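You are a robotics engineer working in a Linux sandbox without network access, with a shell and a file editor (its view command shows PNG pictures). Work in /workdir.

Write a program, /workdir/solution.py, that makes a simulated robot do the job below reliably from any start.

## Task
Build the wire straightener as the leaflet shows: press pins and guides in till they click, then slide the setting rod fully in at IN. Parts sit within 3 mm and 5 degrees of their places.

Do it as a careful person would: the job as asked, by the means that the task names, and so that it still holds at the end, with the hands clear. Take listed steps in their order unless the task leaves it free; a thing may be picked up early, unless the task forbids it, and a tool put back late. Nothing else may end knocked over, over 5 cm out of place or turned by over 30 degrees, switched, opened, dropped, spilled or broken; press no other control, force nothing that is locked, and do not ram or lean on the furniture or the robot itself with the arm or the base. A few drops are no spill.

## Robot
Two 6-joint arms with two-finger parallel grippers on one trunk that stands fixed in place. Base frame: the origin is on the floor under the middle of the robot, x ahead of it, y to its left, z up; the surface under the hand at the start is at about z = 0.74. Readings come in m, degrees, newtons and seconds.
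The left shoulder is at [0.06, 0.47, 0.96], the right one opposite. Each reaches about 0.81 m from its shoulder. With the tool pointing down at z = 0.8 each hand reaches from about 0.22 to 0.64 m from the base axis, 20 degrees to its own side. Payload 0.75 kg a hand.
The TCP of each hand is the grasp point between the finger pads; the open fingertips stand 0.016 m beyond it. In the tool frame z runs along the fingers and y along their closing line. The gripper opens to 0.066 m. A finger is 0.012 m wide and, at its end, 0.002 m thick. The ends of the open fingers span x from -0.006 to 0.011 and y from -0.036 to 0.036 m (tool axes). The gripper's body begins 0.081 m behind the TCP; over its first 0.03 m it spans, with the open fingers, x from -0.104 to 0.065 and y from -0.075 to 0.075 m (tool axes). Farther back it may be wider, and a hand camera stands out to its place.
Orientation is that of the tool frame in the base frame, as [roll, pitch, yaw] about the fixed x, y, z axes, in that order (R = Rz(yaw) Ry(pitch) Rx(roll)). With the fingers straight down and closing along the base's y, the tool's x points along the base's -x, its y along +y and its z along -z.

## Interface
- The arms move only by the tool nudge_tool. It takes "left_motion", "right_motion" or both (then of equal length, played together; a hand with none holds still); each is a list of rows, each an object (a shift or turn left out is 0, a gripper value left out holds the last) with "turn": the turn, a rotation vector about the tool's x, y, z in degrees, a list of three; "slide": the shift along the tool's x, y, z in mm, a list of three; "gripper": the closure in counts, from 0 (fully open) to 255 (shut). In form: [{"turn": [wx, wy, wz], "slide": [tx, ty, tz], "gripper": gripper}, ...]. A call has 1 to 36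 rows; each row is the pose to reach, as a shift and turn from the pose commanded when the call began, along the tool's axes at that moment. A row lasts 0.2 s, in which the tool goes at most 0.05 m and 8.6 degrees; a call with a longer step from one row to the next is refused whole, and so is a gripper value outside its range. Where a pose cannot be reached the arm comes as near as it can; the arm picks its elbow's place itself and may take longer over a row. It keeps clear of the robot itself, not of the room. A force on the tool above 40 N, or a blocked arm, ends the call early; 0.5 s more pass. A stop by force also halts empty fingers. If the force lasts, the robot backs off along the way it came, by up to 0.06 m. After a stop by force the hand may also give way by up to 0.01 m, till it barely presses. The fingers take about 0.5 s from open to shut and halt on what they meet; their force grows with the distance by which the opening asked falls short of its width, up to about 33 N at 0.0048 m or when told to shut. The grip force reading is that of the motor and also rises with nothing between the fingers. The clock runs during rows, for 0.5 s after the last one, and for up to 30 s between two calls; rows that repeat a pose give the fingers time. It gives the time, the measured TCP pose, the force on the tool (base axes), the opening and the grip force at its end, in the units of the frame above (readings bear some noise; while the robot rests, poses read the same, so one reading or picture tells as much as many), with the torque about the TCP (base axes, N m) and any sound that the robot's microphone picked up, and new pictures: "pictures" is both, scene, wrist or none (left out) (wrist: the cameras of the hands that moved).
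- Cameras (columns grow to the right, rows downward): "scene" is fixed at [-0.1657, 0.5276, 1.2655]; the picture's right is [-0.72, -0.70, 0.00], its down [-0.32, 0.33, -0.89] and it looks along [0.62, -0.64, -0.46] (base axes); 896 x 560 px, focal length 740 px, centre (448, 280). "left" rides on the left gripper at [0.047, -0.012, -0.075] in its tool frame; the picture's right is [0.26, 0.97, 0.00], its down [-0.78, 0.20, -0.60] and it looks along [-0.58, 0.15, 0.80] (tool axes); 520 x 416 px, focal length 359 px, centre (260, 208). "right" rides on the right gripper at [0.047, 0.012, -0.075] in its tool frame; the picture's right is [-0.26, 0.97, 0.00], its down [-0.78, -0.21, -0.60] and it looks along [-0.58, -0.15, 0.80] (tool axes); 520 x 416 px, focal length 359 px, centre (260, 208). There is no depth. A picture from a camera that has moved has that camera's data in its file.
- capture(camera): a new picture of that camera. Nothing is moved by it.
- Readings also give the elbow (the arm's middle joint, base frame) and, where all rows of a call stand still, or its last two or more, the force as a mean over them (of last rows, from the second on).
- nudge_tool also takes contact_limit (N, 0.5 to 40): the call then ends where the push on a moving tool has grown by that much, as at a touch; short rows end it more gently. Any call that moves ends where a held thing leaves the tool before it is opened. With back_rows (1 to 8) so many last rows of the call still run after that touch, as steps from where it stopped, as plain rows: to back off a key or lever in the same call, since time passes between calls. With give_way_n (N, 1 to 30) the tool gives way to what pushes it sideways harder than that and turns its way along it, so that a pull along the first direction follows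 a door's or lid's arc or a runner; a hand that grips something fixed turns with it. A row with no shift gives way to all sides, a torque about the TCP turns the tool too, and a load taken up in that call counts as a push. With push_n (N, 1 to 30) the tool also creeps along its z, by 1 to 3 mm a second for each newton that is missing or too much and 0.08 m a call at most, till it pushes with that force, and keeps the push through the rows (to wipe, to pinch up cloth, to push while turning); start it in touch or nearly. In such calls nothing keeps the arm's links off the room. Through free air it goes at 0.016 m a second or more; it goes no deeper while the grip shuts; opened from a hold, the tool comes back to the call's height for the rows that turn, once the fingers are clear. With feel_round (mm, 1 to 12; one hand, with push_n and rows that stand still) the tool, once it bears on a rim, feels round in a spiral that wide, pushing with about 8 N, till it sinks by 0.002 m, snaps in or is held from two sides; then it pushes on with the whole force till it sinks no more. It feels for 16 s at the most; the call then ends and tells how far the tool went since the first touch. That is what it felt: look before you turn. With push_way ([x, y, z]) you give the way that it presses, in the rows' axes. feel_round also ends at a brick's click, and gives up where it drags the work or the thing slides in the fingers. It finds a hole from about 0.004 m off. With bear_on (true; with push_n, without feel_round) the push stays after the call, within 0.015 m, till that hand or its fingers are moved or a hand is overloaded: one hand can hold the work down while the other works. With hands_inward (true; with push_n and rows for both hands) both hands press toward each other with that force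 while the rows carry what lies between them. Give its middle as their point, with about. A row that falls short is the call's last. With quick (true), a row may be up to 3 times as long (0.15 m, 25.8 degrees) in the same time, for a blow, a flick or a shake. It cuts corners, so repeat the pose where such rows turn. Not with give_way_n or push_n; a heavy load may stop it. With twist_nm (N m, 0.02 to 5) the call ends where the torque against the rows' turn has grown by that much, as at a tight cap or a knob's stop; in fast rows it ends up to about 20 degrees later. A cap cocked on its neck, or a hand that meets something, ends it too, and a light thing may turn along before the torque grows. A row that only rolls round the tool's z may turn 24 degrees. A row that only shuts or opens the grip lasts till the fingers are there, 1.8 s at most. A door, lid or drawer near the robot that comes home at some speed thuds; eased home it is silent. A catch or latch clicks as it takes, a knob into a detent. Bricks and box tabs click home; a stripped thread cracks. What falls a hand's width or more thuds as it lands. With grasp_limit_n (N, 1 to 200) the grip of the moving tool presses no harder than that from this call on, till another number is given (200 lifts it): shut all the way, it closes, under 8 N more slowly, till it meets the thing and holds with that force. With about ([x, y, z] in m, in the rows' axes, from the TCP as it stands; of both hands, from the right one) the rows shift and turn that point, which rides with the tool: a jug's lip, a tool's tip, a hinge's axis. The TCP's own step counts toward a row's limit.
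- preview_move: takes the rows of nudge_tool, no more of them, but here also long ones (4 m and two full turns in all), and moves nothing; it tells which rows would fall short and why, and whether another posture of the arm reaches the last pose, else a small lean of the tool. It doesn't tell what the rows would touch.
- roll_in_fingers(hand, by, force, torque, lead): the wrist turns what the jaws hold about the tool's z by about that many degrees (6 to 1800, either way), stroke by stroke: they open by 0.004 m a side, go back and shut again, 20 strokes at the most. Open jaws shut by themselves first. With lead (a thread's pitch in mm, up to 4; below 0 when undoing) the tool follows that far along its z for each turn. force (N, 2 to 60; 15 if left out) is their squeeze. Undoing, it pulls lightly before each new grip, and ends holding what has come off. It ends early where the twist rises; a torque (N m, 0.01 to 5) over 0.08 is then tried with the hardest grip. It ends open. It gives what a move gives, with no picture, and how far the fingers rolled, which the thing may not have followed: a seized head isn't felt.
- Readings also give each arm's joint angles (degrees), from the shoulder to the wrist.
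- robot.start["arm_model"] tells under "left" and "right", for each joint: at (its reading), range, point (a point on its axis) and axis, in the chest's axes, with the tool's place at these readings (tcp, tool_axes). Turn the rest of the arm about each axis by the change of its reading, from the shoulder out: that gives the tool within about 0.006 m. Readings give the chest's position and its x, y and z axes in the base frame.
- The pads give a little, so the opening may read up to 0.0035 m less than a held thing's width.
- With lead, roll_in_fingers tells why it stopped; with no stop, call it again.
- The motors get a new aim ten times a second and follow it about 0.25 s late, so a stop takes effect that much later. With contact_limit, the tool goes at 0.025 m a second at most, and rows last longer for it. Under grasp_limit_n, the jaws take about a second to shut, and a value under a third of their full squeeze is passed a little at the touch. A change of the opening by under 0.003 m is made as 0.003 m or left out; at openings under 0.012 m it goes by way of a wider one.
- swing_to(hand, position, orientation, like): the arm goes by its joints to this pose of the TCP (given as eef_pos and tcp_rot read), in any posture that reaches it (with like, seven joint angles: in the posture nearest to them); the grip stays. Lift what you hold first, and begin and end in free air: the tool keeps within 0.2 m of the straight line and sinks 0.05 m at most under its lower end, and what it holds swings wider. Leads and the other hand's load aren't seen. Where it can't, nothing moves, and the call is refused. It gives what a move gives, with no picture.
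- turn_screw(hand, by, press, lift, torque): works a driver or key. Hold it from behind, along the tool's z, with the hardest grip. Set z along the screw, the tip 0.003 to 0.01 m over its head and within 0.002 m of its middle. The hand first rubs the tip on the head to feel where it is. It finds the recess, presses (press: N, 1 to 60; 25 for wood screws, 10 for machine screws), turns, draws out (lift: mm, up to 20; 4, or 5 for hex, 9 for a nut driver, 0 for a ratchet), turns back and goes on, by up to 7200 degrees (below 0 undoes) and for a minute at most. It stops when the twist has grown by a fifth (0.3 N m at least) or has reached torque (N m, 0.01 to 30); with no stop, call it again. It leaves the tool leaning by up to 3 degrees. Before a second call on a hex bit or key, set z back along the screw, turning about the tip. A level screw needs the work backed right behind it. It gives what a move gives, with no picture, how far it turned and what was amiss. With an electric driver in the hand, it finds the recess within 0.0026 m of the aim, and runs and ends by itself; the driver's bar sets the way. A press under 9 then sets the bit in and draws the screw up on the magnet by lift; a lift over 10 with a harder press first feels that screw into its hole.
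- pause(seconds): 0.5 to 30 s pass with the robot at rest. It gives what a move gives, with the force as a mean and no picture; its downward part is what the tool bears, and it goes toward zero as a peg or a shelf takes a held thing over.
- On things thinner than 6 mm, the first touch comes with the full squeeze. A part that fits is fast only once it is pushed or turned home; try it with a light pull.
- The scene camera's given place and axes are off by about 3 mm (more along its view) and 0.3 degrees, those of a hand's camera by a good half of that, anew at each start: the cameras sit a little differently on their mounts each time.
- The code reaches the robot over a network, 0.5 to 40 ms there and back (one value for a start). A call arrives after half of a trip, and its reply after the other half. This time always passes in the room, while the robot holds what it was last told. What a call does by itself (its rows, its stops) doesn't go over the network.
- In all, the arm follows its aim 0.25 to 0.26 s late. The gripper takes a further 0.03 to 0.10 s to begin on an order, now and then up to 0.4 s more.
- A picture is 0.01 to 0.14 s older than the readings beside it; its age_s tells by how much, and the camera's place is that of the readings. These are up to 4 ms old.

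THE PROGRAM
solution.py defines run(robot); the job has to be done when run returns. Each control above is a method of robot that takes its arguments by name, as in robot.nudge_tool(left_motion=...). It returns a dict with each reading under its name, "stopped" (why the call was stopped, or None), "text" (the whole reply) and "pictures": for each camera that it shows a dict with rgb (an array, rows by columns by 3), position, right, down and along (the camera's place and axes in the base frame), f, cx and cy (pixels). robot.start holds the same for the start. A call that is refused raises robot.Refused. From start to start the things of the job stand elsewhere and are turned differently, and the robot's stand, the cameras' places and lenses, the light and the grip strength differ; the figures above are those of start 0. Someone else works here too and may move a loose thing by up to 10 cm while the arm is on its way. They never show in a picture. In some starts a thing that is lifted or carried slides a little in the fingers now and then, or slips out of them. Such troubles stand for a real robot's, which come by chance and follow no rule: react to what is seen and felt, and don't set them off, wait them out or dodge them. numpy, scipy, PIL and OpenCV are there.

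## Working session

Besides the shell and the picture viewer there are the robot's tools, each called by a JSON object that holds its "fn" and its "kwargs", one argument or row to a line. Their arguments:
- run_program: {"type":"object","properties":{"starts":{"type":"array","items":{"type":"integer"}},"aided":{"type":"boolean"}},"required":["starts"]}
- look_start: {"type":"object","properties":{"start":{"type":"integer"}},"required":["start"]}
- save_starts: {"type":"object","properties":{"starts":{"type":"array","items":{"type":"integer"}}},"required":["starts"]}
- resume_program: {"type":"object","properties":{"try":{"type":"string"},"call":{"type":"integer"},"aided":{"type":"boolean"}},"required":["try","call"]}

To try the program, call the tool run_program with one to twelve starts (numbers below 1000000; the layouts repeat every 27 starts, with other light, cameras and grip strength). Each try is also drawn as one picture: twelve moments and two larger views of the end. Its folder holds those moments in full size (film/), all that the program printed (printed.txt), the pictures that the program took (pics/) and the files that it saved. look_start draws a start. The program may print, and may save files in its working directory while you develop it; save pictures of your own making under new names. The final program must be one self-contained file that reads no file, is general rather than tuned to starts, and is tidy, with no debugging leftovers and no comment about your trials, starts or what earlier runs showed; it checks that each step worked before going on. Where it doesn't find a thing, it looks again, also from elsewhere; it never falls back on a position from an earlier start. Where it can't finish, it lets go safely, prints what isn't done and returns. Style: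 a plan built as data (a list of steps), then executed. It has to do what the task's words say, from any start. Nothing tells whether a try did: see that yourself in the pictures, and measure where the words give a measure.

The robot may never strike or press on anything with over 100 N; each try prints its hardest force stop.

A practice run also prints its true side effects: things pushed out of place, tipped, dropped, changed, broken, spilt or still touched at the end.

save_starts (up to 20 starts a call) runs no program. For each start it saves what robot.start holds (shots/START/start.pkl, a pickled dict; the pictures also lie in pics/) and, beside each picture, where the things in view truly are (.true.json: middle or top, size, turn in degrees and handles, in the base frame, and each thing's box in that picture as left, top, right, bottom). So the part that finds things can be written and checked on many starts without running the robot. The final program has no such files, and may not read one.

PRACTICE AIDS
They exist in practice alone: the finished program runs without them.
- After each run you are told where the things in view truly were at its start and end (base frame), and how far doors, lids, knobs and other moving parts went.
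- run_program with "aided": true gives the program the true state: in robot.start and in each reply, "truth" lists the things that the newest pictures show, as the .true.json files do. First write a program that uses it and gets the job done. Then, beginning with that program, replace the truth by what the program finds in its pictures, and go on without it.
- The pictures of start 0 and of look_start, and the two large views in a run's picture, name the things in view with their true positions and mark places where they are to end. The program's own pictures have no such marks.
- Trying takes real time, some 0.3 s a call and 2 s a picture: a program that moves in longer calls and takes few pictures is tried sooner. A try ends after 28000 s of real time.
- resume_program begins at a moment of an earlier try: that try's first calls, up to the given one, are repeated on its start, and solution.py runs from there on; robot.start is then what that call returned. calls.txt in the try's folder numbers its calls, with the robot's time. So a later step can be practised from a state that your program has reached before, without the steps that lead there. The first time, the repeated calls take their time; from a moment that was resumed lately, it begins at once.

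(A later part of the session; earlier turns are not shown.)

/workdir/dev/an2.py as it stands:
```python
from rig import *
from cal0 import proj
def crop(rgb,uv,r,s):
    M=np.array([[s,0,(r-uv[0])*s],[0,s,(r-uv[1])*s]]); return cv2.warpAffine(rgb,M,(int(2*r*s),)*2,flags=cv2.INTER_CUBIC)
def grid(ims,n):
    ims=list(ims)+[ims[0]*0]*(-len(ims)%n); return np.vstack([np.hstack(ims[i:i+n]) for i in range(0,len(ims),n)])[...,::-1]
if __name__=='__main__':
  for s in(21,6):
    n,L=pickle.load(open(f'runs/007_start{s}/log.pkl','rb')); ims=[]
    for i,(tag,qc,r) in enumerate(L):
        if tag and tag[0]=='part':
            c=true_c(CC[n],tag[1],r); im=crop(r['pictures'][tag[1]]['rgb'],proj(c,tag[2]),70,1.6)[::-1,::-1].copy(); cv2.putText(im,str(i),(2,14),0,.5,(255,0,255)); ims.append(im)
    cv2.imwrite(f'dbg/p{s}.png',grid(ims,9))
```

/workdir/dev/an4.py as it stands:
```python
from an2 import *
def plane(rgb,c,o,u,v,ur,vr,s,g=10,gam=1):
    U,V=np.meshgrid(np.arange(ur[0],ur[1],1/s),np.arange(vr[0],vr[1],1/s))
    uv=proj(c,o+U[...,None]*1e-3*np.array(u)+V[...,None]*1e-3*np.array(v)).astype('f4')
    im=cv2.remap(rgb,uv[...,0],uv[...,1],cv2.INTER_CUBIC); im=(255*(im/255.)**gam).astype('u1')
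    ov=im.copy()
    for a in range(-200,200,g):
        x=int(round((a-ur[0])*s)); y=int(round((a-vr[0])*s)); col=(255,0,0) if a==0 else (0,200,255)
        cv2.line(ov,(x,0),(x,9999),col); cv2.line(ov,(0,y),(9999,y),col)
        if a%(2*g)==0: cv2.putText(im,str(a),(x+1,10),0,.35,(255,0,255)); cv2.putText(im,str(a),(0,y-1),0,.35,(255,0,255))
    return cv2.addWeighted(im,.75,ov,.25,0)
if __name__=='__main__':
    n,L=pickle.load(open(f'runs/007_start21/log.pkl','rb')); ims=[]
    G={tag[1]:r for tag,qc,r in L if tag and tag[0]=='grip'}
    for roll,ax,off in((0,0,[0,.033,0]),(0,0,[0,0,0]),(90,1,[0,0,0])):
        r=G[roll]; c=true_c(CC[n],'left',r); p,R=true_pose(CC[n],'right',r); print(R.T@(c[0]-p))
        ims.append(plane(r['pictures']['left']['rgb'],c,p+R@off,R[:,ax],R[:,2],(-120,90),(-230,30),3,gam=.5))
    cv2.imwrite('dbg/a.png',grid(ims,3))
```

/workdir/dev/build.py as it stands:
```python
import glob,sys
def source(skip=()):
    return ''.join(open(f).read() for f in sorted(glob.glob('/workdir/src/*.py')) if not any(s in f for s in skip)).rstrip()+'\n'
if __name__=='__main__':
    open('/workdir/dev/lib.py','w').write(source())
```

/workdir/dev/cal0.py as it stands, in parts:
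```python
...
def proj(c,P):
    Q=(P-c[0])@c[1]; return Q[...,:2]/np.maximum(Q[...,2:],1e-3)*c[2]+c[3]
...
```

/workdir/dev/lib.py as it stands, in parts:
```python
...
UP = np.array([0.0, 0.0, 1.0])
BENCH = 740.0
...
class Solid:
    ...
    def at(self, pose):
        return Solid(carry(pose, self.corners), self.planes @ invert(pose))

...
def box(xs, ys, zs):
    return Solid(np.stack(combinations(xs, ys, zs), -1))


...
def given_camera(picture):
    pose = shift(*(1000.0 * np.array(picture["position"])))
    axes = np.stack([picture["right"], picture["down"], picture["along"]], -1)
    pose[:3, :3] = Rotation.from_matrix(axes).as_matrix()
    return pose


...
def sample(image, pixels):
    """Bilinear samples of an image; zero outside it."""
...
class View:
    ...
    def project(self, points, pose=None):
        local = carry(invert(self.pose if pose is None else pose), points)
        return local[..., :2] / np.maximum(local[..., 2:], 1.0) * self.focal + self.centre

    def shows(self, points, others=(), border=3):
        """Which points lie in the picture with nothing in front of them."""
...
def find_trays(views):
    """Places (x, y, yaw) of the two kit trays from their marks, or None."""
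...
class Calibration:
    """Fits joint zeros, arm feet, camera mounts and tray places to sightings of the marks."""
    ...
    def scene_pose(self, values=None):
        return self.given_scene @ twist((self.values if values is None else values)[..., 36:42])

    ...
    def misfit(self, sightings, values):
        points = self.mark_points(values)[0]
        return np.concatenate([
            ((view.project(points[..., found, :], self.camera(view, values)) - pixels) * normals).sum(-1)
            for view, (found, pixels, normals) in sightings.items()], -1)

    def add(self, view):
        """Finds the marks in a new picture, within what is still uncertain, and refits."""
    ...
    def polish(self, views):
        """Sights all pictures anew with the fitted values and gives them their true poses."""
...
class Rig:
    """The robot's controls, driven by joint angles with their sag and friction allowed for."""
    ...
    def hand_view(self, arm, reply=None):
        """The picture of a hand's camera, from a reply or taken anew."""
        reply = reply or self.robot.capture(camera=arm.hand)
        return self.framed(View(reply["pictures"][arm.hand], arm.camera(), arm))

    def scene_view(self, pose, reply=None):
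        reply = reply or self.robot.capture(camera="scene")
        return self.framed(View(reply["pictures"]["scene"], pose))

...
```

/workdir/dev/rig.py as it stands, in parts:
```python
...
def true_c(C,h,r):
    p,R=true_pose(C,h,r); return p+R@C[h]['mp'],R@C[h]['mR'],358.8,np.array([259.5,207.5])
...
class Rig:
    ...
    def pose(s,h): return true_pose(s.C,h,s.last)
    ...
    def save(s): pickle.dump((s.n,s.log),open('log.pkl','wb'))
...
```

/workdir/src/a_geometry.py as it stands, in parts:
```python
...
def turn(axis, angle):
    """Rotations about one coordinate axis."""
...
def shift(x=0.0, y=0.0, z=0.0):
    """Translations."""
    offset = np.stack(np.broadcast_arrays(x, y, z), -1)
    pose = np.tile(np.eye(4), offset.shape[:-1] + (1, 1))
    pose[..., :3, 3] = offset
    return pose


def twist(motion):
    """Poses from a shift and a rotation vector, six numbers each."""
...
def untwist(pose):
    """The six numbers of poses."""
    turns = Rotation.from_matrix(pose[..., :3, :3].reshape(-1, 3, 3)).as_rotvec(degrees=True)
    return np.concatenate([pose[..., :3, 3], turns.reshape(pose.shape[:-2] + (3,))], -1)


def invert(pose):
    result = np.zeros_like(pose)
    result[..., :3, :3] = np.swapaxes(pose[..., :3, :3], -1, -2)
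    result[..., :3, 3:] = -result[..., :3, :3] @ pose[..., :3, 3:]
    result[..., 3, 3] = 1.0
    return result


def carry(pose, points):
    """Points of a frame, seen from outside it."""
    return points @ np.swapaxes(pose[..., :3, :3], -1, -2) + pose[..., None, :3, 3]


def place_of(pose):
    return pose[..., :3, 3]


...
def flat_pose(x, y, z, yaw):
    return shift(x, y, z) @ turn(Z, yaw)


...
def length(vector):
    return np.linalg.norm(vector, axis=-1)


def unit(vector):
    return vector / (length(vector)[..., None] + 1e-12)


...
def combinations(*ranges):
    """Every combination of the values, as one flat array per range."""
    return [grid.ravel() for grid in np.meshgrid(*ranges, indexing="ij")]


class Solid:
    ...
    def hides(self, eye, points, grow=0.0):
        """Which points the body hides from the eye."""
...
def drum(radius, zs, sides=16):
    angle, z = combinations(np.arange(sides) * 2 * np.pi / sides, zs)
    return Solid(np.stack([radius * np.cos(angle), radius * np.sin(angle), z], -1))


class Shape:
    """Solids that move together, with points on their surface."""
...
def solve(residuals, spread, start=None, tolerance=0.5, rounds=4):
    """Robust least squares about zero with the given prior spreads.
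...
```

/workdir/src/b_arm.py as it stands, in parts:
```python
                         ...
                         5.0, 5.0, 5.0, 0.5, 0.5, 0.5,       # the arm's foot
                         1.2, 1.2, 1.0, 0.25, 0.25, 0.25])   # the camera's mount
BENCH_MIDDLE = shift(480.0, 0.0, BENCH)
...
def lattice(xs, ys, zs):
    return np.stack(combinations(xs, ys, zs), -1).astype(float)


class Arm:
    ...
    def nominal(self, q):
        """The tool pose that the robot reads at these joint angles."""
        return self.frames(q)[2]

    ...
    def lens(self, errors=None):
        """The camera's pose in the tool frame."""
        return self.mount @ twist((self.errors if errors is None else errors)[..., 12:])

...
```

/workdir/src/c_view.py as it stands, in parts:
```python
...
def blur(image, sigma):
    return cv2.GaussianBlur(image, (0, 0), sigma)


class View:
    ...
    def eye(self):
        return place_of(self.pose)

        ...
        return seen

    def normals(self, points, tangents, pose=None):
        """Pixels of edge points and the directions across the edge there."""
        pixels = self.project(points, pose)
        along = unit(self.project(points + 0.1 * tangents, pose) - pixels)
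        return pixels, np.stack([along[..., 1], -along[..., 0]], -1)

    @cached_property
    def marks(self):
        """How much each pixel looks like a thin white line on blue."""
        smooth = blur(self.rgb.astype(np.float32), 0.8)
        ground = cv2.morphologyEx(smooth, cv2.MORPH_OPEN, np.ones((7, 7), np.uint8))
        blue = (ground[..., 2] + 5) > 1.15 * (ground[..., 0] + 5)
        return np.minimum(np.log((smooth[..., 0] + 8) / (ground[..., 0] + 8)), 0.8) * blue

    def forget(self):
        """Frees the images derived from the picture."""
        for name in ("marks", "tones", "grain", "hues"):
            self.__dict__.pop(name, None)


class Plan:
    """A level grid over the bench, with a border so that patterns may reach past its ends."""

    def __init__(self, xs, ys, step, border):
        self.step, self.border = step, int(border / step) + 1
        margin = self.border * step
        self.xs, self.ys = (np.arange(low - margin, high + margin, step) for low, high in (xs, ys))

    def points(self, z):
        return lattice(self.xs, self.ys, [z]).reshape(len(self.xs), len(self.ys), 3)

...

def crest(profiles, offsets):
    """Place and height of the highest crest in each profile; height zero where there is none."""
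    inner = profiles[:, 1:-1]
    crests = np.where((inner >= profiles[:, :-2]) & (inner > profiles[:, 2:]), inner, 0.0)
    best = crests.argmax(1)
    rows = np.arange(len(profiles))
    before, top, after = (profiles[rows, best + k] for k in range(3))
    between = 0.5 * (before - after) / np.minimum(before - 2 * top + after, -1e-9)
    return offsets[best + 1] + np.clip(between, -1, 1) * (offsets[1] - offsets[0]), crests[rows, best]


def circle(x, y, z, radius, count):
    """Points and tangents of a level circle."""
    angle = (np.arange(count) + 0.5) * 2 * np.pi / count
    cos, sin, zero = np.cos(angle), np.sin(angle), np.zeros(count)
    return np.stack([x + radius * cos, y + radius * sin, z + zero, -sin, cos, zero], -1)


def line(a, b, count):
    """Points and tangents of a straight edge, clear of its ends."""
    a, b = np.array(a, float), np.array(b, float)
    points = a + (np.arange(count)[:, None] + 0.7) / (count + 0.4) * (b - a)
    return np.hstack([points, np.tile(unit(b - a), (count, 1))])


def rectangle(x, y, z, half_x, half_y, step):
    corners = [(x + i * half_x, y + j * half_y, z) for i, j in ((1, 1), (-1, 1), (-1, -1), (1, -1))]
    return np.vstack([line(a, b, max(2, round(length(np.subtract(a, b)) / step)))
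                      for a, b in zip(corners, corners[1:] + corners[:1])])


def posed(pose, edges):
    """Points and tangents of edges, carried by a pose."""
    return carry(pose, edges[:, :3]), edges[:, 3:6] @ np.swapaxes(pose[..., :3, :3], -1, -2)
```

```bash
cd /workdir/dev; export OMP_NUM_THREADS=1 OPENBLAS_NUM_THREADS=1; cat > ds.py <<'E'
from lib import *
import pickle,time,glob,os
np.set_printoptions(linewidth=200,suppress=True,precision=2)
class FakeRobot:
    def __init__(s,st): s.start=st
def raw(s):
    st,log,T=pickle.load(open(glob.glob(f'/workdir/runs/008_start{s}/survey.pkl')[0],'rb'))
    rig=Rig(FakeRobot(st)); views=[]
    truth={}
    for t in T:
        for o in (t['things'] if isinstance(t,dict) else t or []): truth[(o['name'],tuple(o['centre']))]=o
    return st,log,rig,list(truth.values())
def mkviews(rig,log,scene):
    views=[]
    for h,q,p,qs in log:
        for a,qq in zip(rig.arms,qs): a.joints=qq
        views.append(rig.scene_view(scene,{'pictures':{'scene':p}}) if h=='scene' else rig.hand_view(rig.arms[h=='right'],{'pictures':{h:p}}))
    return views
def load(s):
    st,log,rig,truth=raw(s); vals,tr,cov=pickle.load(open(f'/workdir/dbg/cal_{s}.pkl','rb'))
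    c=Calibration(rig.arms,given_camera(st['pictures']['scene']),tr); c.values=vals; c.covariance=cov
    for k,a in enumerate(rig.arms): a.errors=vals[18*k:18*k+18]
    return rig,c,mkviews(rig,log,c.scene_pose()),truth
STARTS=[0,1,4,7,8,10,16,20,25]
if __name__=='__main__':
  for s in STARTS:
    st,log,rig,truth=raw(s); t=time.time()
    views=mkviews(rig,log,given_camera(st['pictures']['scene']))
    tr=find_trays([views[0],views[3]]); c=Calibration(rig.arms,views[0].pose,tr)
    ok=[c.add(v) for v in views]; med=c.polish(views)
    res=[]
    for v in views:
        m=c.misfit({v:c.sightings[v]},c.values); res.append('%d:%.2f'%(len(m),np.median(abs(m)) if len(m) else 0))
    print(s,''.join('x' if not o else '.' for o in ok),'%.3f %.1fs'%(med,time.time()-t),len(truth))
    if s in(0,7): print(' '.join(res)); print(c.values[:18],'\n',np.sqrt(np.diag(c.covariance))[:18])
    pickle.dump((c.values,tr,c.covariance),open(f'/workdir/dbg/cal_{s}.pkl','wb'))
E
python3 ds.py
```

```text
0 ........................ 0.111 4.2s 16
362:0.08 219:0.11 151:0.10 370:0.08 162:0.11 188:0.07 122:0.24 107:0.18 56:0.53 74:0.15 213:0.08 188:0.11 114:0.12 78:0.53 148:0.09 104:0.12 62:0.29 69:0.17 88:0.18 102:0.23 130:0.09 117:0.08 141:0.13 165:0.11
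[-0.3   0.03  0.21  0.53  0.18  1.23  2.03  0.74  1.21 -0.17 -0.09 -0.   -1.63 -2.19 -1.35  0.05  0.18  0.2 ] 
 [0.32 0.04 0.02 0.01 0.01 0.25 2.83 2.65 0.37 0.03 0.04 0.31 0.23 0.1  0.09 0.02 0.15 0.2 ]
1 ............x...xx...... 0.106 3.5s 16
4 ........x.......x....... 0.129 3.6s 28
7 ........x.......xxxxx.x. 0.124 3.3s 20
275:0.09 211:0.11 65:0.07 111:0.08 153:0.15 128:0.20 58:0.30 125:0.29 25:0.40 85:0.21 197:0.21 184:0.17 105:0.07 52:0.18 116:0.08 106:0.12 0:0.00 2:0.19 2:0.24 31:0.22 25:0.07 126:0.10 0:0.00 230:0.06
[-0.31  0.42 -0.21  2.42 -0.48 -2.06 -1.81  0.56  3.46 -0.24 -0.28  0.31  1.62  0.18  1.62  0.11  0.03 -0.03] 
 [0.32 0.04 0.02 0.01 0.01 0.25 2.83 2.67 0.32 0.02 0.03 0.31 0.22 0.11 0.13 0.02 0.15 0.2 ]
8 ......x.........xxx..... 0.098 3.5s 16
10 ........x.......xx.x.... 0.109 3.4s 19
16 ........x.......x....... 0.113 3.6s 23
20 ........................ 0.106 4.0s 16
25 ........x........x....x. 0.123 4.0s 16
```

```bash
cd /workdir/dev; export OMP_NUM_THREADS=1 OPENBLAS_NUM_THREADS=1; cat > v2.py <<'E'
from ds import *
st,log,rig,truth=raw(0)
print({k:v for k,v in log[6][2].items() if k!='rgb'})
a=rig.arms[0]
for h,q,p,qs in log:
    if h=='left': print(untwist(invert(a.mount)@invert(a.nominal(q))@given_camera(p)))
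def mosaic(views,z=748,xs=(230,760),ys=(-480,480),step=1.0):
    P=lattice(np.arange(*xs,step),np.arange(*ys,step),[z]); best=np.zeros(len(P)); img=np.zeros((len(P),3),np.uint8); cnt=np.zeros(len(P))
    for v in views:
        if v.arm is None: continue
        ok=v.shows(P); r=v.eye-P; w=ok*unit(r)[:,2]**3/length(r); c=sample(v.rgb,v.project(P)); m=w>best; img[m]=c[m]; best[m]=w[m]; cnt+=ok
    n=len(np.arange(*xs,step)); return img.reshape(n,-1,3)[::-1,::-1],cnt.reshape(n,-1)[::-1,::-1]
out=[]
for s in (0,8):
    rig,c,views,truth=load(s); im,cnt=mosaic(views)
    out.append(np.hstack([im[...,::-1],cv2.applyColorMap((cnt*25).clip(0,255).astype('u1'),cv2.COLORMAP_JET)]))
cv2.imwrite('../dbg/a.png',np.vstack(out))
E
python3 v2.py
```

```text
{'position': array([0.58, 0.18, 1.  ]), 'right': array([-0.93, -0.32, -0.19]), 'down': array([-0.35,  0.92,  0.17]), 'along': array([ 0.12,  0.23, -0.97]), 'f': 358.8, 'cx': 260.0, 'cy': 208.0, 'age_s': 0.105}
[ 0. -0.  0. -0. -0. -0.]
[-0.11 -0.27 -0.51 -0.08  0.03  0.01]
[-1.82  0.83 -0.04  0.1   0.13 -0.05]
[-1.63  1.12  0.18  0.05  0.13  0.  ]
[-2.23  0.61  0.22  0.07  0.22  0.02]
[-2.08  0.82 -0.46  0.09  0.15 -0.03]
[-0.87  0.54 -0.39  0.    0.1   0.06]
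[-0.13 -0.04  0.15 -0.01  0.01 -0.  ]
[-1.37 -1.73 -0.27 -0.09  0.12  0.02]
[-2.55 -0.74 -0.39  0.    0.21 -0.06]
[-2.64  0.03 -0.42  0.04  0.2   0.06]
```

View /workdir/dbg/a.png

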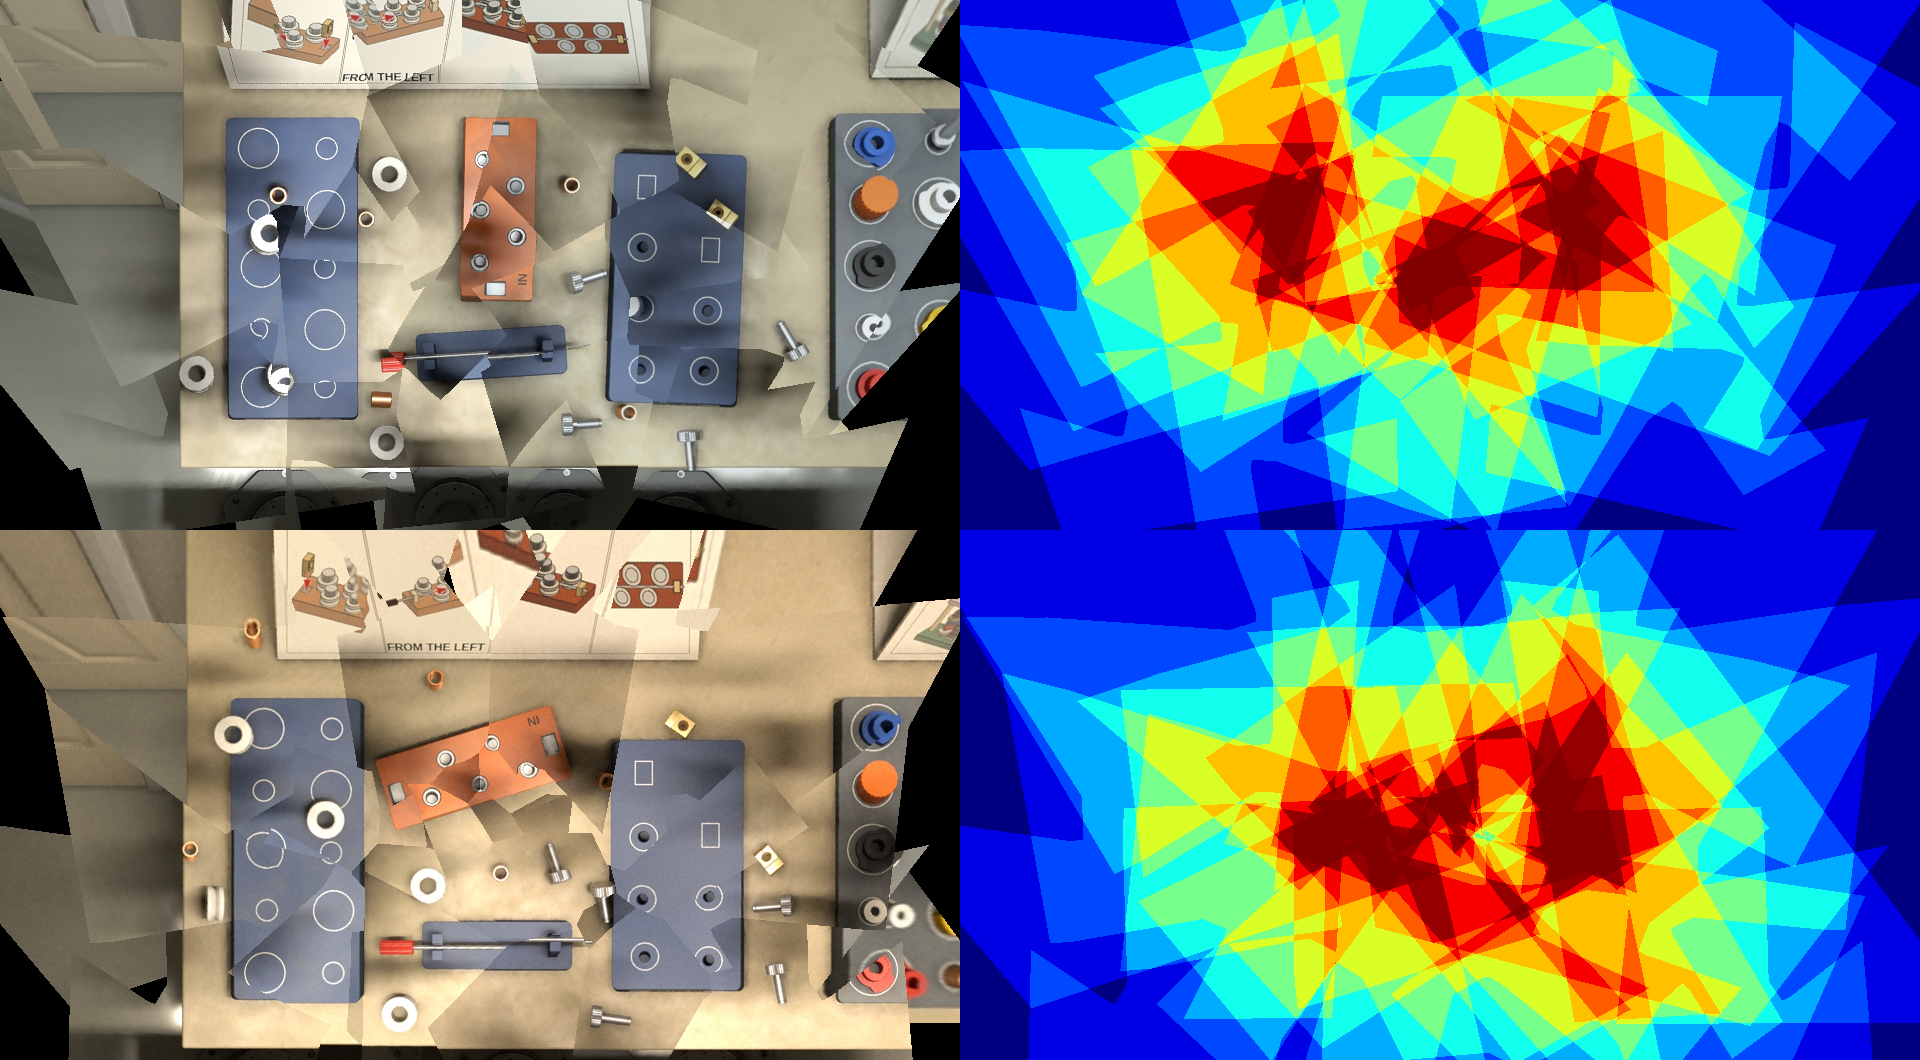

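```bash
cd /workdir/dev; export OMP_NUM_THREADS=1 OPENBLAS_NUM_THREADS=1; cat > v3.py <<'E'
from ds import *
st,log,rig,truth=raw(0)
print(log[6][2]['position'].tolist(),log[6][2]['right'].tolist())
for s in STARTS:
    rig,c,views,truth=load(s); st,log,_,_=raw(s)
    for a in rig.arms:
        Q=np.array([q for h,q,p,qs in log if h==a.hand]); G=np.array([given_camera(p) for h,q,p,qs in log if h==a.hand]); N=a.nominal(Q)
        f=lambda r:(untwist(invert(G)@BENCH_MIDDLE@twist(r[:,None,3:9]*[0,0,0,1,1,1])@invert(BENCH_MIDDLE)@shift(r[:,None,0],r[:,None,1],r[:,None,2])@N@a.mount@twist(r[:,None,9:15]))*[1,1,1,3,3,3]).reshape(len(r),-1)
        def f(r):
            M=N@a.mount@twist(r[:,None,6:12]); W=twist(r[:,None,:6]); P=M.copy(); P[...,:3,:3]=W[...,:3,:3]@M[...,:3,:3]; P[...,:3,3]+=r[:,None,:3]
            return (untwist(invert(G)@P)*[1,1,1,3,3,3]).reshape(len(r),-1)
        x,_,res=solve(f,[5]*12,rounds=5)
        print(s,a.hand[0],'lens',untwist(a.lens()),'given',untwist(a.mount@twist(x[6:])),'W',x[:6],'res',res.reshape(-1,6).std(0).max().round(3))
E
python3 v3.py
```

```text
[0.5839, 0.177, 0.9973] [-0.9279, -0.3201, -0.1913]
0 l lens [ 49.64 -13.38 -76.13 -31.18 -23.85  72.61] given [ 47.38 -12.54 -75.83 -31.14 -23.99  72.41] W [-0.19  1.35  0.45 -0.08 -0.03 -0.04] res 0.128
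0 r lens [ 48.84  12.95 -75.07 -25.66 -33.55 100.8 ] given [ 47.21  12.48 -75.49 -25.68 -33.35 100.78] W [ 0.82 -0.1   0.2  -0.09 -0.   -0.02] res 0.201
1 l lens [ 46.85 -12.24 -74.85 -31.26 -24.    72.43] given [ 47.26 -12.5  -75.37 -31.15 -23.99  72.44] W [-1.55  0.55  1.    0.03  0.04 -0.02] res 0.164
1 r lens [ 47.36  13.62 -75.82 -25.58 -33.46 100.74] given [ 47.18  12.45 -75.58 -25.67 -33.36 100.76] W [ 0.52  0.98  0.19  0.02  0.03 -0.06] res 0.145
4 l lens [ 48.16 -12.99 -78.   -31.16 -24.29  72.47] given [ 47.22 -12.56 -75.57 -31.16 -23.99  72.41] W [ 1.34 -0.47  0.68  0.05 -0.05 -0.1 ] res 0.124
4 r lens [ 48.61  11.62 -74.3  -25.41 -33.75 100.78] given [ 47.21  12.53 -75.56 -25.68 -33.36 100.75] W [-0.52 -0.58  0.12  0.04 -0.05 -0.14] res 0.152
7 l lens [ 47.37 -11.81 -75.06 -30.97 -23.97  72.42] given [ 47.16 -12.52 -75.46 -31.15 -23.97  72.46] W [-0.9  -0.99  0.78 -0.07 -0.01  0.01] res 0.141
7 r lens [ 46.39  12.88 -77.86 -25.65 -33.54 100.73] given [ 47.55  12.45 -75.2  -25.72 -33.39 100.75] W [-0.31  0.53  0.18 -0.04 -0.   -0.03] res 0.165
8 l lens [ 46.71 -11.93 -76.55 -31.1  -23.75  72.38] given [ 47.31 -12.55 -75.74 -31.14 -23.96  72.4 ] W [0.45 1.18 0.46 0.02 0.08 0.04] res 0.151
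8 r lens [ 48.05  12.49 -77.18 -25.65 -33.27 100.75] given [ 47.09  12.51 -75.39 -25.67 -33.36 100.74] W [ 0.59 -0.4   0.28  0.    0.09  0.01] res 0.138
10 l lens [ 47.07 -12.15 -76.31 -31.23 -23.7   72.44] given [ 46.98 -12.42 -75.21 -31.15 -23.98  72.47] W [-0.27 -1.56  1.17  0.02  0.01  0.07] res 0.149
10 r lens [ 46.85  11.44 -73.82 -25.91 -33.38 100.8 ] given [ 47.3   12.53 -75.65 -25.68 -33.38 100.79] W [-0.79  0.35  0.03  0.02 -0.01  0.06] res 0.131
16 l lens [ 46.85 -13.3  -77.18 -31.23 -24.16  72.47] given [ 47.17 -12.51 -75.56 -31.15 -24.01  72.42] W [ 1.17  1.26  0.81  0.04  0.03 -0.03] res 0.193
16 r lens [ 47.75  11.67 -74.94 -25.77 -33.43 100.76] given [ 47.26  12.54 -75.62 -25.7  -33.37 100.83] W [ 0.57 -0.8   0.08  0.03  0.02  0.04] res 0.144
20 l lens [ 49.4  -12.58 -78.54 -30.98 -24.02  72.46] given [ 47.12 -12.47 -75.65 -31.19 -23.98  72.51] W [-1.62  0.58  0.96  0.    0.03  0.03] res 0.142
20 r lens [ 48.57  12.48 -75.67 -25.7  -33.53 100.85] given [ 47.2   12.55 -75.51 -25.67 -33.38 100.77] W [ 0.55  0.82  0.31  0.03  0.   -0.05] res 0.182
25 l lens [ 48.16 -11.91 -74.69 -30.99 -24.07  72.51] given [ 47.3  -12.53 -75.56 -31.16 -23.98  72.43] W [-1.18  1.58  0.95  0.02  0.07 -0.07] res 0.169
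25 r lens [ 48.48  11.61 -74.42 -25.57 -33.45 100.92] given [ 47.11  12.51 -75.41 -25.68 -33.39 100.8 ] W [ 1.05  0.41  0.49  0.03  0.06 -0.06] res 0.188
```

```bash
cd /workdir/dev; export OMP_NUM_THREADS=1 OPENBLAS_NUM_THREADS=1; cat > v4.py <<'E'
from ds import *
import an4,an2,rig as R
CC=R.CC
n,L=pickle.load(open('/workdir/runs/007_start21/log.pkl','rb'))
ims=[]
for i in (25,28,34,22,43,46,72,75,81,87,99,55):
    tag,qc,r=L[i]; c=R.true_c(CC[n],tag[1],r)
    im=an2.crop(r['pictures'][tag[1]]['rgb'],an2.proj(c,tag[2]),55,3.6)[::-1,::-1].copy(); ims.append((255*(im/255.)**.75).astype('u1'))
cv2.imwrite('../dbg/a.png',an2.grid(ims,4))
n,L=pickle.load(open('/workdir/runs/007_start6/log.pkl','rb'))
print([(i,t[0][2]) for i,t in enumerate(L) if t[0] and t[0][0]=='part'])
E
python3 v4.py
```

```text
[(4, array([0.54, 0.1 , 0.76])), (7, array([0.54, 0.1 , 0.76])), (10, array([0.54, 0.1 , 0.76])), (13, array([0.54, 0.12, 0.76])), (16, array([0.54, 0.12, 0.76])), (19, array([0.54, 0.12, 0.76])), (22, array([0.5 , 0.18, 0.76])), (25, array([0.5 , 0.18, 0.76])), (28, array([0.5 , 0.18, 0.76])), (31, array([0.54, 0.33, 0.75])), (34, array([0.54, 0.33, 0.75])), (37, array([0.54, 0.33, 0.75])), (40, array([0.39, 0.13, 0.77])), (43, array([0.39, 0.13, 0.77])), (46, array([0.39, 0.13, 0.77])), (51, array([ 0.6 , -0.16,  0.77])), (54, array([ 0.6 , -0.16,  0.77])), (57, array([ 0.6 , -0.16,  0.77])), (60, array([ 0.6 , -0.16,  0.77])), (63, array([ 0.6 , -0.16,  0.77])), (66, array([ 0.6 , -0.16,  0.77])), (69, array([ 0.56, -0.24,  0.76])), (72, array([ 0.56, -0.24,  0.76])), (75, array([ 0.56, -0.24,  0.76])), (78, array([ 0.34, -0.14,  0.75])), (81, array([ 0.34, -0.14,  0.75])), (84, array([ 0.34, -0.14,  0.75])), (87, array([ 0.54, -0.03,  0.76])), (90, array([ 0.54, -0.03,  0.76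])), (93, array([ 0.54, -0.03,  0.76])), (96, array([ 0.39, -0.03,  0.77])), (99, array([ 0.39, -0.03,  0.77])), (102, array([ 0.39, -0.03,  0.77]))]
```

View /workdir/dbg/a.png

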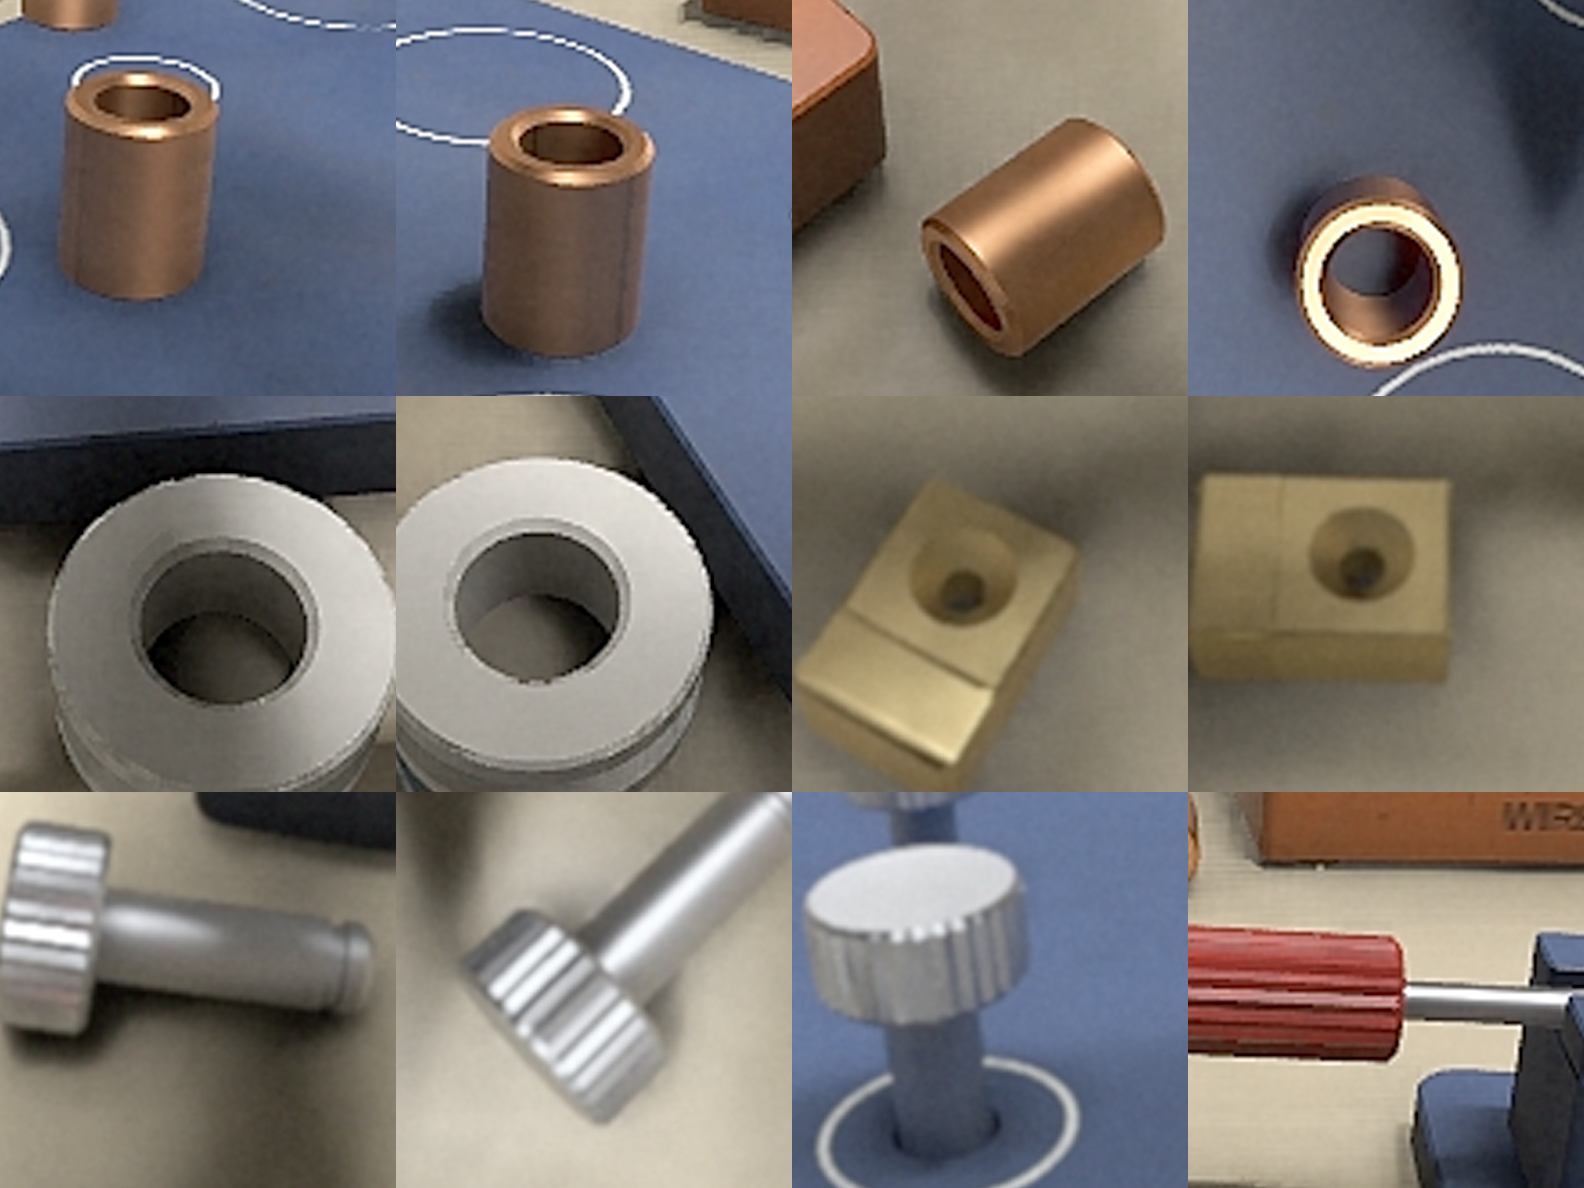

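```bash
cd /workdir/src; python3 - <<'E'
s=open('c_view.py').read()
s=s.replace('''    def forget(self):''','''    @cached_property
    def tones(self):
        return blur(self.rgb.astype(np.float32), 0.7)

    @cached_property
    def grain(self):
        """Edges as vectors at twice their angle, about one long whatever their contrast."""
        logs = np.log(blur(self.tones, 0.6) + 20.0)
        across, down = (cv2.Sobel(logs, -1, *order, scale=0.125) for order in ((1, 0), (0, 1)))
        xx, yy, xy = (cv2.transform(a * b, np.ones((1, 3))) for a, b in
                      ((across, across), (down, down), (across, down)))
        scale = 0.5 * (xx + yy) + 0.5 * cv2.dilate(xx + yy, np.ones((3, 3), np.uint8)) + 0.035 ** 2
        return cv2.merge([(xx - yy) / scale, 2 * xy / scale])

    def edge_search(self, pixels, normals, reach):
        """Offsets to the clearest edge near each pixel, and how well it runs as expected."""
        offsets = np.arange(-reach - 0.5, reach + 0.6, 0.5)
        places = pixels[:, None] + offsets[:, None] * normals[:, None]
        tones = sample(self.tones, places + 0.5 * normals[:, None]) - sample(self.tones, places - 0.5 * normals[:, None])
        offset, height = crest(length(tones), offsets, np.exp(-0.8 * (offsets / reach) ** 2))
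        agreement = (sample(self.grain, pixels + offset[:, None] * normals) * doubled(normals)).sum(-1)
        return offset, np.where(height > 0, agreement, 0.0)

    def forget(self):''')
s=s.replace('''def crest(profiles, offsets):''','''def doubled(directions):
    """Unit vectors at twice the angle, which are the same for opposite directions."""
    x, y = directions[..., 0], directions[..., 1]
    return np.stack([x * x - y * y, 2 * x * y], -1)


def crest(profiles, offsets, liking=None):''')
s=s.replace('''    best = crests.argmax(1)
''','''    best = (crests if liking is None else crests * liking[1:-1]).argmax(1)
''')
open('c_view.py','w').write(s)
s=open('b_arm.py').read()
s=s.replace("1.2, 1.2, 1.0, 0.25, 0.25, 0.25])","1.6, 1.6, 1.6, 0.25, 0.25, 0.25])")
open('b_arm.py','w').write(s)
E
cat > e_models.py <<'E'


# ------------------------------------------------------------------ the things on the bench

def edged(edges, first, second, chamfer=0.0):
    """Edges with the normals of the two faces that meet there and the width of their chamfer."""
    columns = [np.broadcast_to(column, (len(edges), 3)) for column in (first, second)]
    return np.hstack([edges, *columns, np.full((len(edges), 1), chamfer)])


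def rim(radius, z, side, end, chamfer=0.0, count=24):
    """A round edge between a wall (facing out: 1, in: -1) and an end (up: 1, down: -1)."""
    edges = circle(0, 0, z, radius, count)
    return edged(edges, side * edges[:, :3] * [1, 1, 0] / radius, end * UP, chamfer)


def drawn(edges, normal=UP):
    """Edges that lie within one face."""
    return edged(edges, normal, normal)


def block(half, step, chamfer=0.0):
    """The twelve edges of a block about the origin."""
    axes, edges = np.eye(3), []
    for k in range(3):
        along, count = axes[k] * (half[k] - chamfer), max(2, round(2 * half[k] / step))
        for i, j in zip(*combinations((1, -1), (1, -1))):
            first, second = i * axes[k - 1], j * axes[k - 2]
            middle = (first + second) * half
            edges.append(edged(line(middle - along, middle + along, count), first, second, chamfer))
    return np.vstack(edges)


def placed(pose, edges):
    result = edges.copy()
    result[:, :3] = carry(pose, edges[:, :3])
    result[:, 3:12] = (edges[:, 3:12].reshape(-1, 3) @ pose[:3, :3].T).reshape(-1, 9)
    return result


@dataclass(eq=False)
class Model:
    """What a kind of thing looks like and what room it takes."""
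    name: str
    solids: list
    edges: np.ndarray
    barrels: tuple = ()   # radius, two heights and point count of each round wall about z

    @cached_property
    def shape(self):
        return Shape(np.vstack([solid.corners for solid in self.solids]), self.solids)

    def outline(self, eye):
        """Points and tangents of the edges that an eye in the model's frame sees."""
        corners, tangents, first, second = (self.edges[:, k:k + 3] for k in (0, 3, 6, 9))
        faces_first, faces_second = (((eye - corners) * normal).sum(-1) for normal in (first, second))
        share = np.where((faces_first > 0) & (faces_second > 0), 0.5,
                         (faces_first > 0) == (faces_first + faces_second > 0))[:, None]
        points = corners - self.edges[:, 12:] * (share * first + (1 - share) * second)
        facing = np.maximum(faces_first, faces_second) > 0.12 * length(eye - corners)
        edges = [np.hstack([points, tangents, corners])[facing]]
        for radius, low, high, count in self.barrels:
            if length(eye[:2]) > radius + 0.2 * abs(eye[Z]):
                for side in (1, -1):
                    angle = np.arctan2(eye[Y], eye[X]) + side * np.arccos(radius / length(eye[:2]))
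                    x, y = radius * np.cos(angle), radius * np.sin(angle)
                    contour = line((x, y, low), (x, y, high), count)
                    edges.append(np.hstack([contour, contour[:, :3]]))
        edges = np.vstack(edges)
        for solid in self.solids:
            edges = edges[~solid.hides(eye, edges[:, 6:], -0.3)]
        return edges[:, :6]


BUSH = Model("bush", [drum(8, (-10, 10))],
             np.vstack([rim(radius, 10 * end, side, end, chamfer, count) for end in (1, -1)
                        for radius, side, chamfer, count in ((8, 1, 0.8, 24), (5.2, -1, 0.7, 16))]),
             ((8, -9, 9, 8),))
ROLLER = Model("roller", [drum(17, (-7.5, 7.5), 24)],
               np.vstack([rim(radius, 7.5 * end, side, end, chamfer, count) for end in (1, -1)
                          for radius, side, chamfer, count in ((17, 1, 0.6, 36), (8.25, -1, 0.8, 20))]),
               ((17, 4, 7, 2), (17, -7, -4, 2)))
PIN = Model("pin", [drum(11, (10, 20)), drum(5, (-20, 10), 10)],
            np.vstack([rim(11, 20, 1, 1, 0.8, 28), rim(11, 10, 1, -1, 0.5, 28), rim(5, -20, 1, -1, 1.0, 12)]),
            ((11, 10.5, 19, 4), (5, -16, 9, 11)))
WIRE_HEIGHT = 4.0
GUIDE = Model("guide", [box((-6, 6), (-9, 9), (-13.5, 13.5))],
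              np.vstack([block(np.array([6, 9, 13.5]), 2.6)] + [
                  placed(shift(x=6 * side, z=WIRE_HEIGHT) @ turn(Y, 90 * side), drawn(circle(0, 0, 0, 5.5, 24)))
                  for side in (1, -1)]))
ROD = Model("rod", [drum(6.5, (70, 104))] + [drum(2, (z, z + 29), 6) for z in range(-104, 70, 29)],
            np.vstack([rim(6.5, 104, 1, 1, 0.8, 20), rim(6.5, 70, 1, -1, 0.8, 20)]),
            ((6.5, 71, 103, 10), (2, -92, 69, 40)))

ROW = 18.5
HOLES = [(-50.0, ROW), (-25.0, -ROW), (0.0, ROW), (25.0, -ROW), (50.0, ROW)]
SLOTS = (-79.0, 79.0)
BED_TOP = BENCH + 22.0
BED = Model("bed", [box((-90, 90), (-36, 36), (-22, 0))],
            np.vstack([placed(shift(z=-11), block(np.array([90, 36, 11]), 7.0, 0.5))]
                      + [drawn(circle(x, y, 0, 9.7, 20)) for x, y in HOLES]
                      + [drawn(rectangle(x, 0, 0, 7.7, 10.7, 3.5)) for x in SLOTS]))


@dataclass(eq=False)
class Thing:
    model: Model
    pose: np.ndarray

    @property
    def place(self):
        return place_of(self.pose)

    @property
    def solids(self):
        return [solid.at(self.pose) for solid in self.model.solids]


def sighted(model, pose, view, others):
    """The model's edges that a view shows, in the model's frame."""
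    edges = model.outline(carry(invert(pose), view.eye[None])[0])
    return edges[view.shows(carry(pose, edges[:, :3]), others)]


def agreement(view, poses, edges):
    """How well the picture's edges run along a model's edges, summed for each pose."""
    pixels, normals = view.normals(*posed(poses, edges))
    return (sample(view.grain, pixels) * doubled(normals)).sum((-1, -2))


@dataclass
class Fit:
    pose: np.ndarray
    support: float   # the share of the edges in view that were found
    count: int       # how many edge points were in view


def fit(model, pose, views, spread, others=(), axes=None, draws=0):
    """The pose near a given one at which the model's edges lie on those of the pictures.

    `spread` tells how far the pose may be off, along and about `axes` (the base axes if left out).
    """
    pivot = shift(*place_of(pose))
    if axes is not None:
        pivot[:3, :3] = axes[:3, :3]
    spread = np.maximum(spread, 1e-3)

    def poses(rows):
        return pivot @ twist(rows) @ invert(pivot) @ pose

    def edges_at(x):
        edges = {view: sighted(model, poses(x), view, others) for view in views}
        return {view: seen for view, seen in edges.items() if len(seen) >= 6}

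    def misfit(rows):
        moves = poses(rows)
        return np.concatenate([((view.project(carry(moves, points)) - pixels) * normals).sum(-1)
                               for view, points, pixels, normals in matches], -1)

    starts = np.zeros((1, 6))
    edges = edges_at(starts[0])
    if not edges:
        return Fit(pose, 0.0, 0)
    if draws:
        noise = np.random.default_rng(0).normal(size=(draws, 6))
        guesses = noise * spread * np.linspace(0, 1.3, draws)[:, None] ** 0.5
        for narrowing, kept in ((0.25, 4), (0.0, 2)):
            scores = sum(agreement(view, poses(guesses), seen[::2]) for view, seen in edges.items())
            starts = guesses[np.argsort(-scores)[:kept]]
            guesses = (starts[:, None] + narrowing * spread * noise[:draws // 12]).reshape(-1, 6)
            guesses = np.vstack([starts, guesses])
    best = Fit(pose, 0.0, 0)
    for x in starts:
        for reach in (4.0, 2.5, 1.5):
            if reach != 2.5:
                edges = edges_at(x)
            matches = []
            for view, seen in edges.items():
                pixels, normals = view.normals(*posed(poses(x), seen))
                offset, clarity = view.edge_search(pixels, normals, reach)
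                found = clarity > 0.25
                matches.append((view, seen[found, :3], (pixels + offset[:, None] * normals)[found], normals[found]))
            if not matches:
                break
            x, _, left = solve(misfit, spread, x, 0.3 + reach / 4, 2)
        else:
            count = sum(map(len, edges.values()))
            support = np.exp(-0.5 * left ** 2).sum() / count
            if support > best.support:
                best = Fit(poses(x), support, count)
    return best
E
cd ..; python3 dev/build.py; cat > dev/m1.py <<'E'
from ds import *
from collections import defaultdict
def tpose(o):
    c=np.array(o['centre'])*1000
    if 'bed' in o['name']: return flat_pose(c[0],c[1],BED_TOP,o['yaw'])
    return flat_pose(*c,0)
def overlay(view,model,pose,r=40,s=4,others=()):
    e=sighted(model,pose,view,others); uv=view.project(carry(pose,e[:,:3])); c=view.project(place_of(pose)[None])[0]
    M=np.array([[s,0,(r-c[0])*s],[0,s,(r-c[1])*s]]); im=cv2.warpAffine(view.rgb,M,(int(2*r*s),)*2,flags=cv2.INTER_CUBIC)
    for p in (uv-c+r)*s: cv2.circle(im,(int(round(p[0])),int(round(p[1]))),1,(0,255,0),-1)
    return im
def grid(ims,n):
    ims=list(ims)+[ims[0]*0]*(-len(ims)%n); return np.vstack([np.hstack(ims[i:i+n]) for i in range(0,len(ims),n)])[...,::-1]
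def rectify(v,pose,xs,ys,s,z=0):
    P=carry(pose,lattice(np.arange(*xs,1/s),np.arange(*ys,1/s),[z])); n=len(np.arange(*xs,1/s))
    return sample(v.rgb.astype('f4'),v.project(P)).reshape(n,-1,3),v.shows(P).reshape(n,-1)
if __name__=='__main__':
  acc=0;W=0
  for s in STARTS:
    rig,c,views,truth=load(s)
    o=[o for o in truth if 'bed' in o['name']][0]; t=time.time()
    f=fit(BED,tpose(o),views,[1,1,.5,.1,.1,1],draws=0); print(s,untwist(invert(tpose(o))@f.pose),'%.2f %d %.2fs'%(f.support,f.count,time.time()-t))
    for v in views:
        if v.arm and unit(v.eye-place_of(f.pose))[2]>.8 and length(v.eye-place_of(f.pose))<290:
            im,m=rectify(v,f.pose,(-96,96),(-42,42),8); acc=acc+im*m[...,None]; W=W+m[...,None]
  im=(acc/W); np.save('../dbg/bedavg.npy',im); cv2.imwrite('../dbg/a.png',im.transpose(1,0,2)[::-1,:,::-1].astype('u1'))
E
cd dev; export OMP_NUM_THREADS=1 OPENBLAS_NUM_THREADS=1; python3 m1.py
```

```text
0 [ 0.71  1.09 -0.37  0.06  0.05 -0.17] 0.62 2336 1.36s
1 [-0.76 -1.4  -0.4  -0.07 -0.1  -0.42] 0.48 2050 0.33s
4 [-0.58 -0.93 -1.35 -0.02  0.03 -0.05] 0.29 2078 0.28s
7 [ 0.69 -0.93 -1.77  0.05  0.21  0.44] 0.23 2028 0.37s
8 [-0.59  1.23 -0.54 -0.16  0.02  0.03] 0.50 2384 0.32s
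10 [-0.34  0.67  1.18 -0.16 -0.06  0.26] 0.29 1899 0.28s
16 [-0.19 -2.01 -1.3   0.   -0.08 -0.04] 0.55 2363 0.28s
20 [ 0.71 -1.25 -0.91  0.1  -0.16 -0.03] 0.59 2541 0.36s
25 [ 0.77  0.64 -0.01  0.16 -0.02 -0.39] 0.62 2175 0.34s
```

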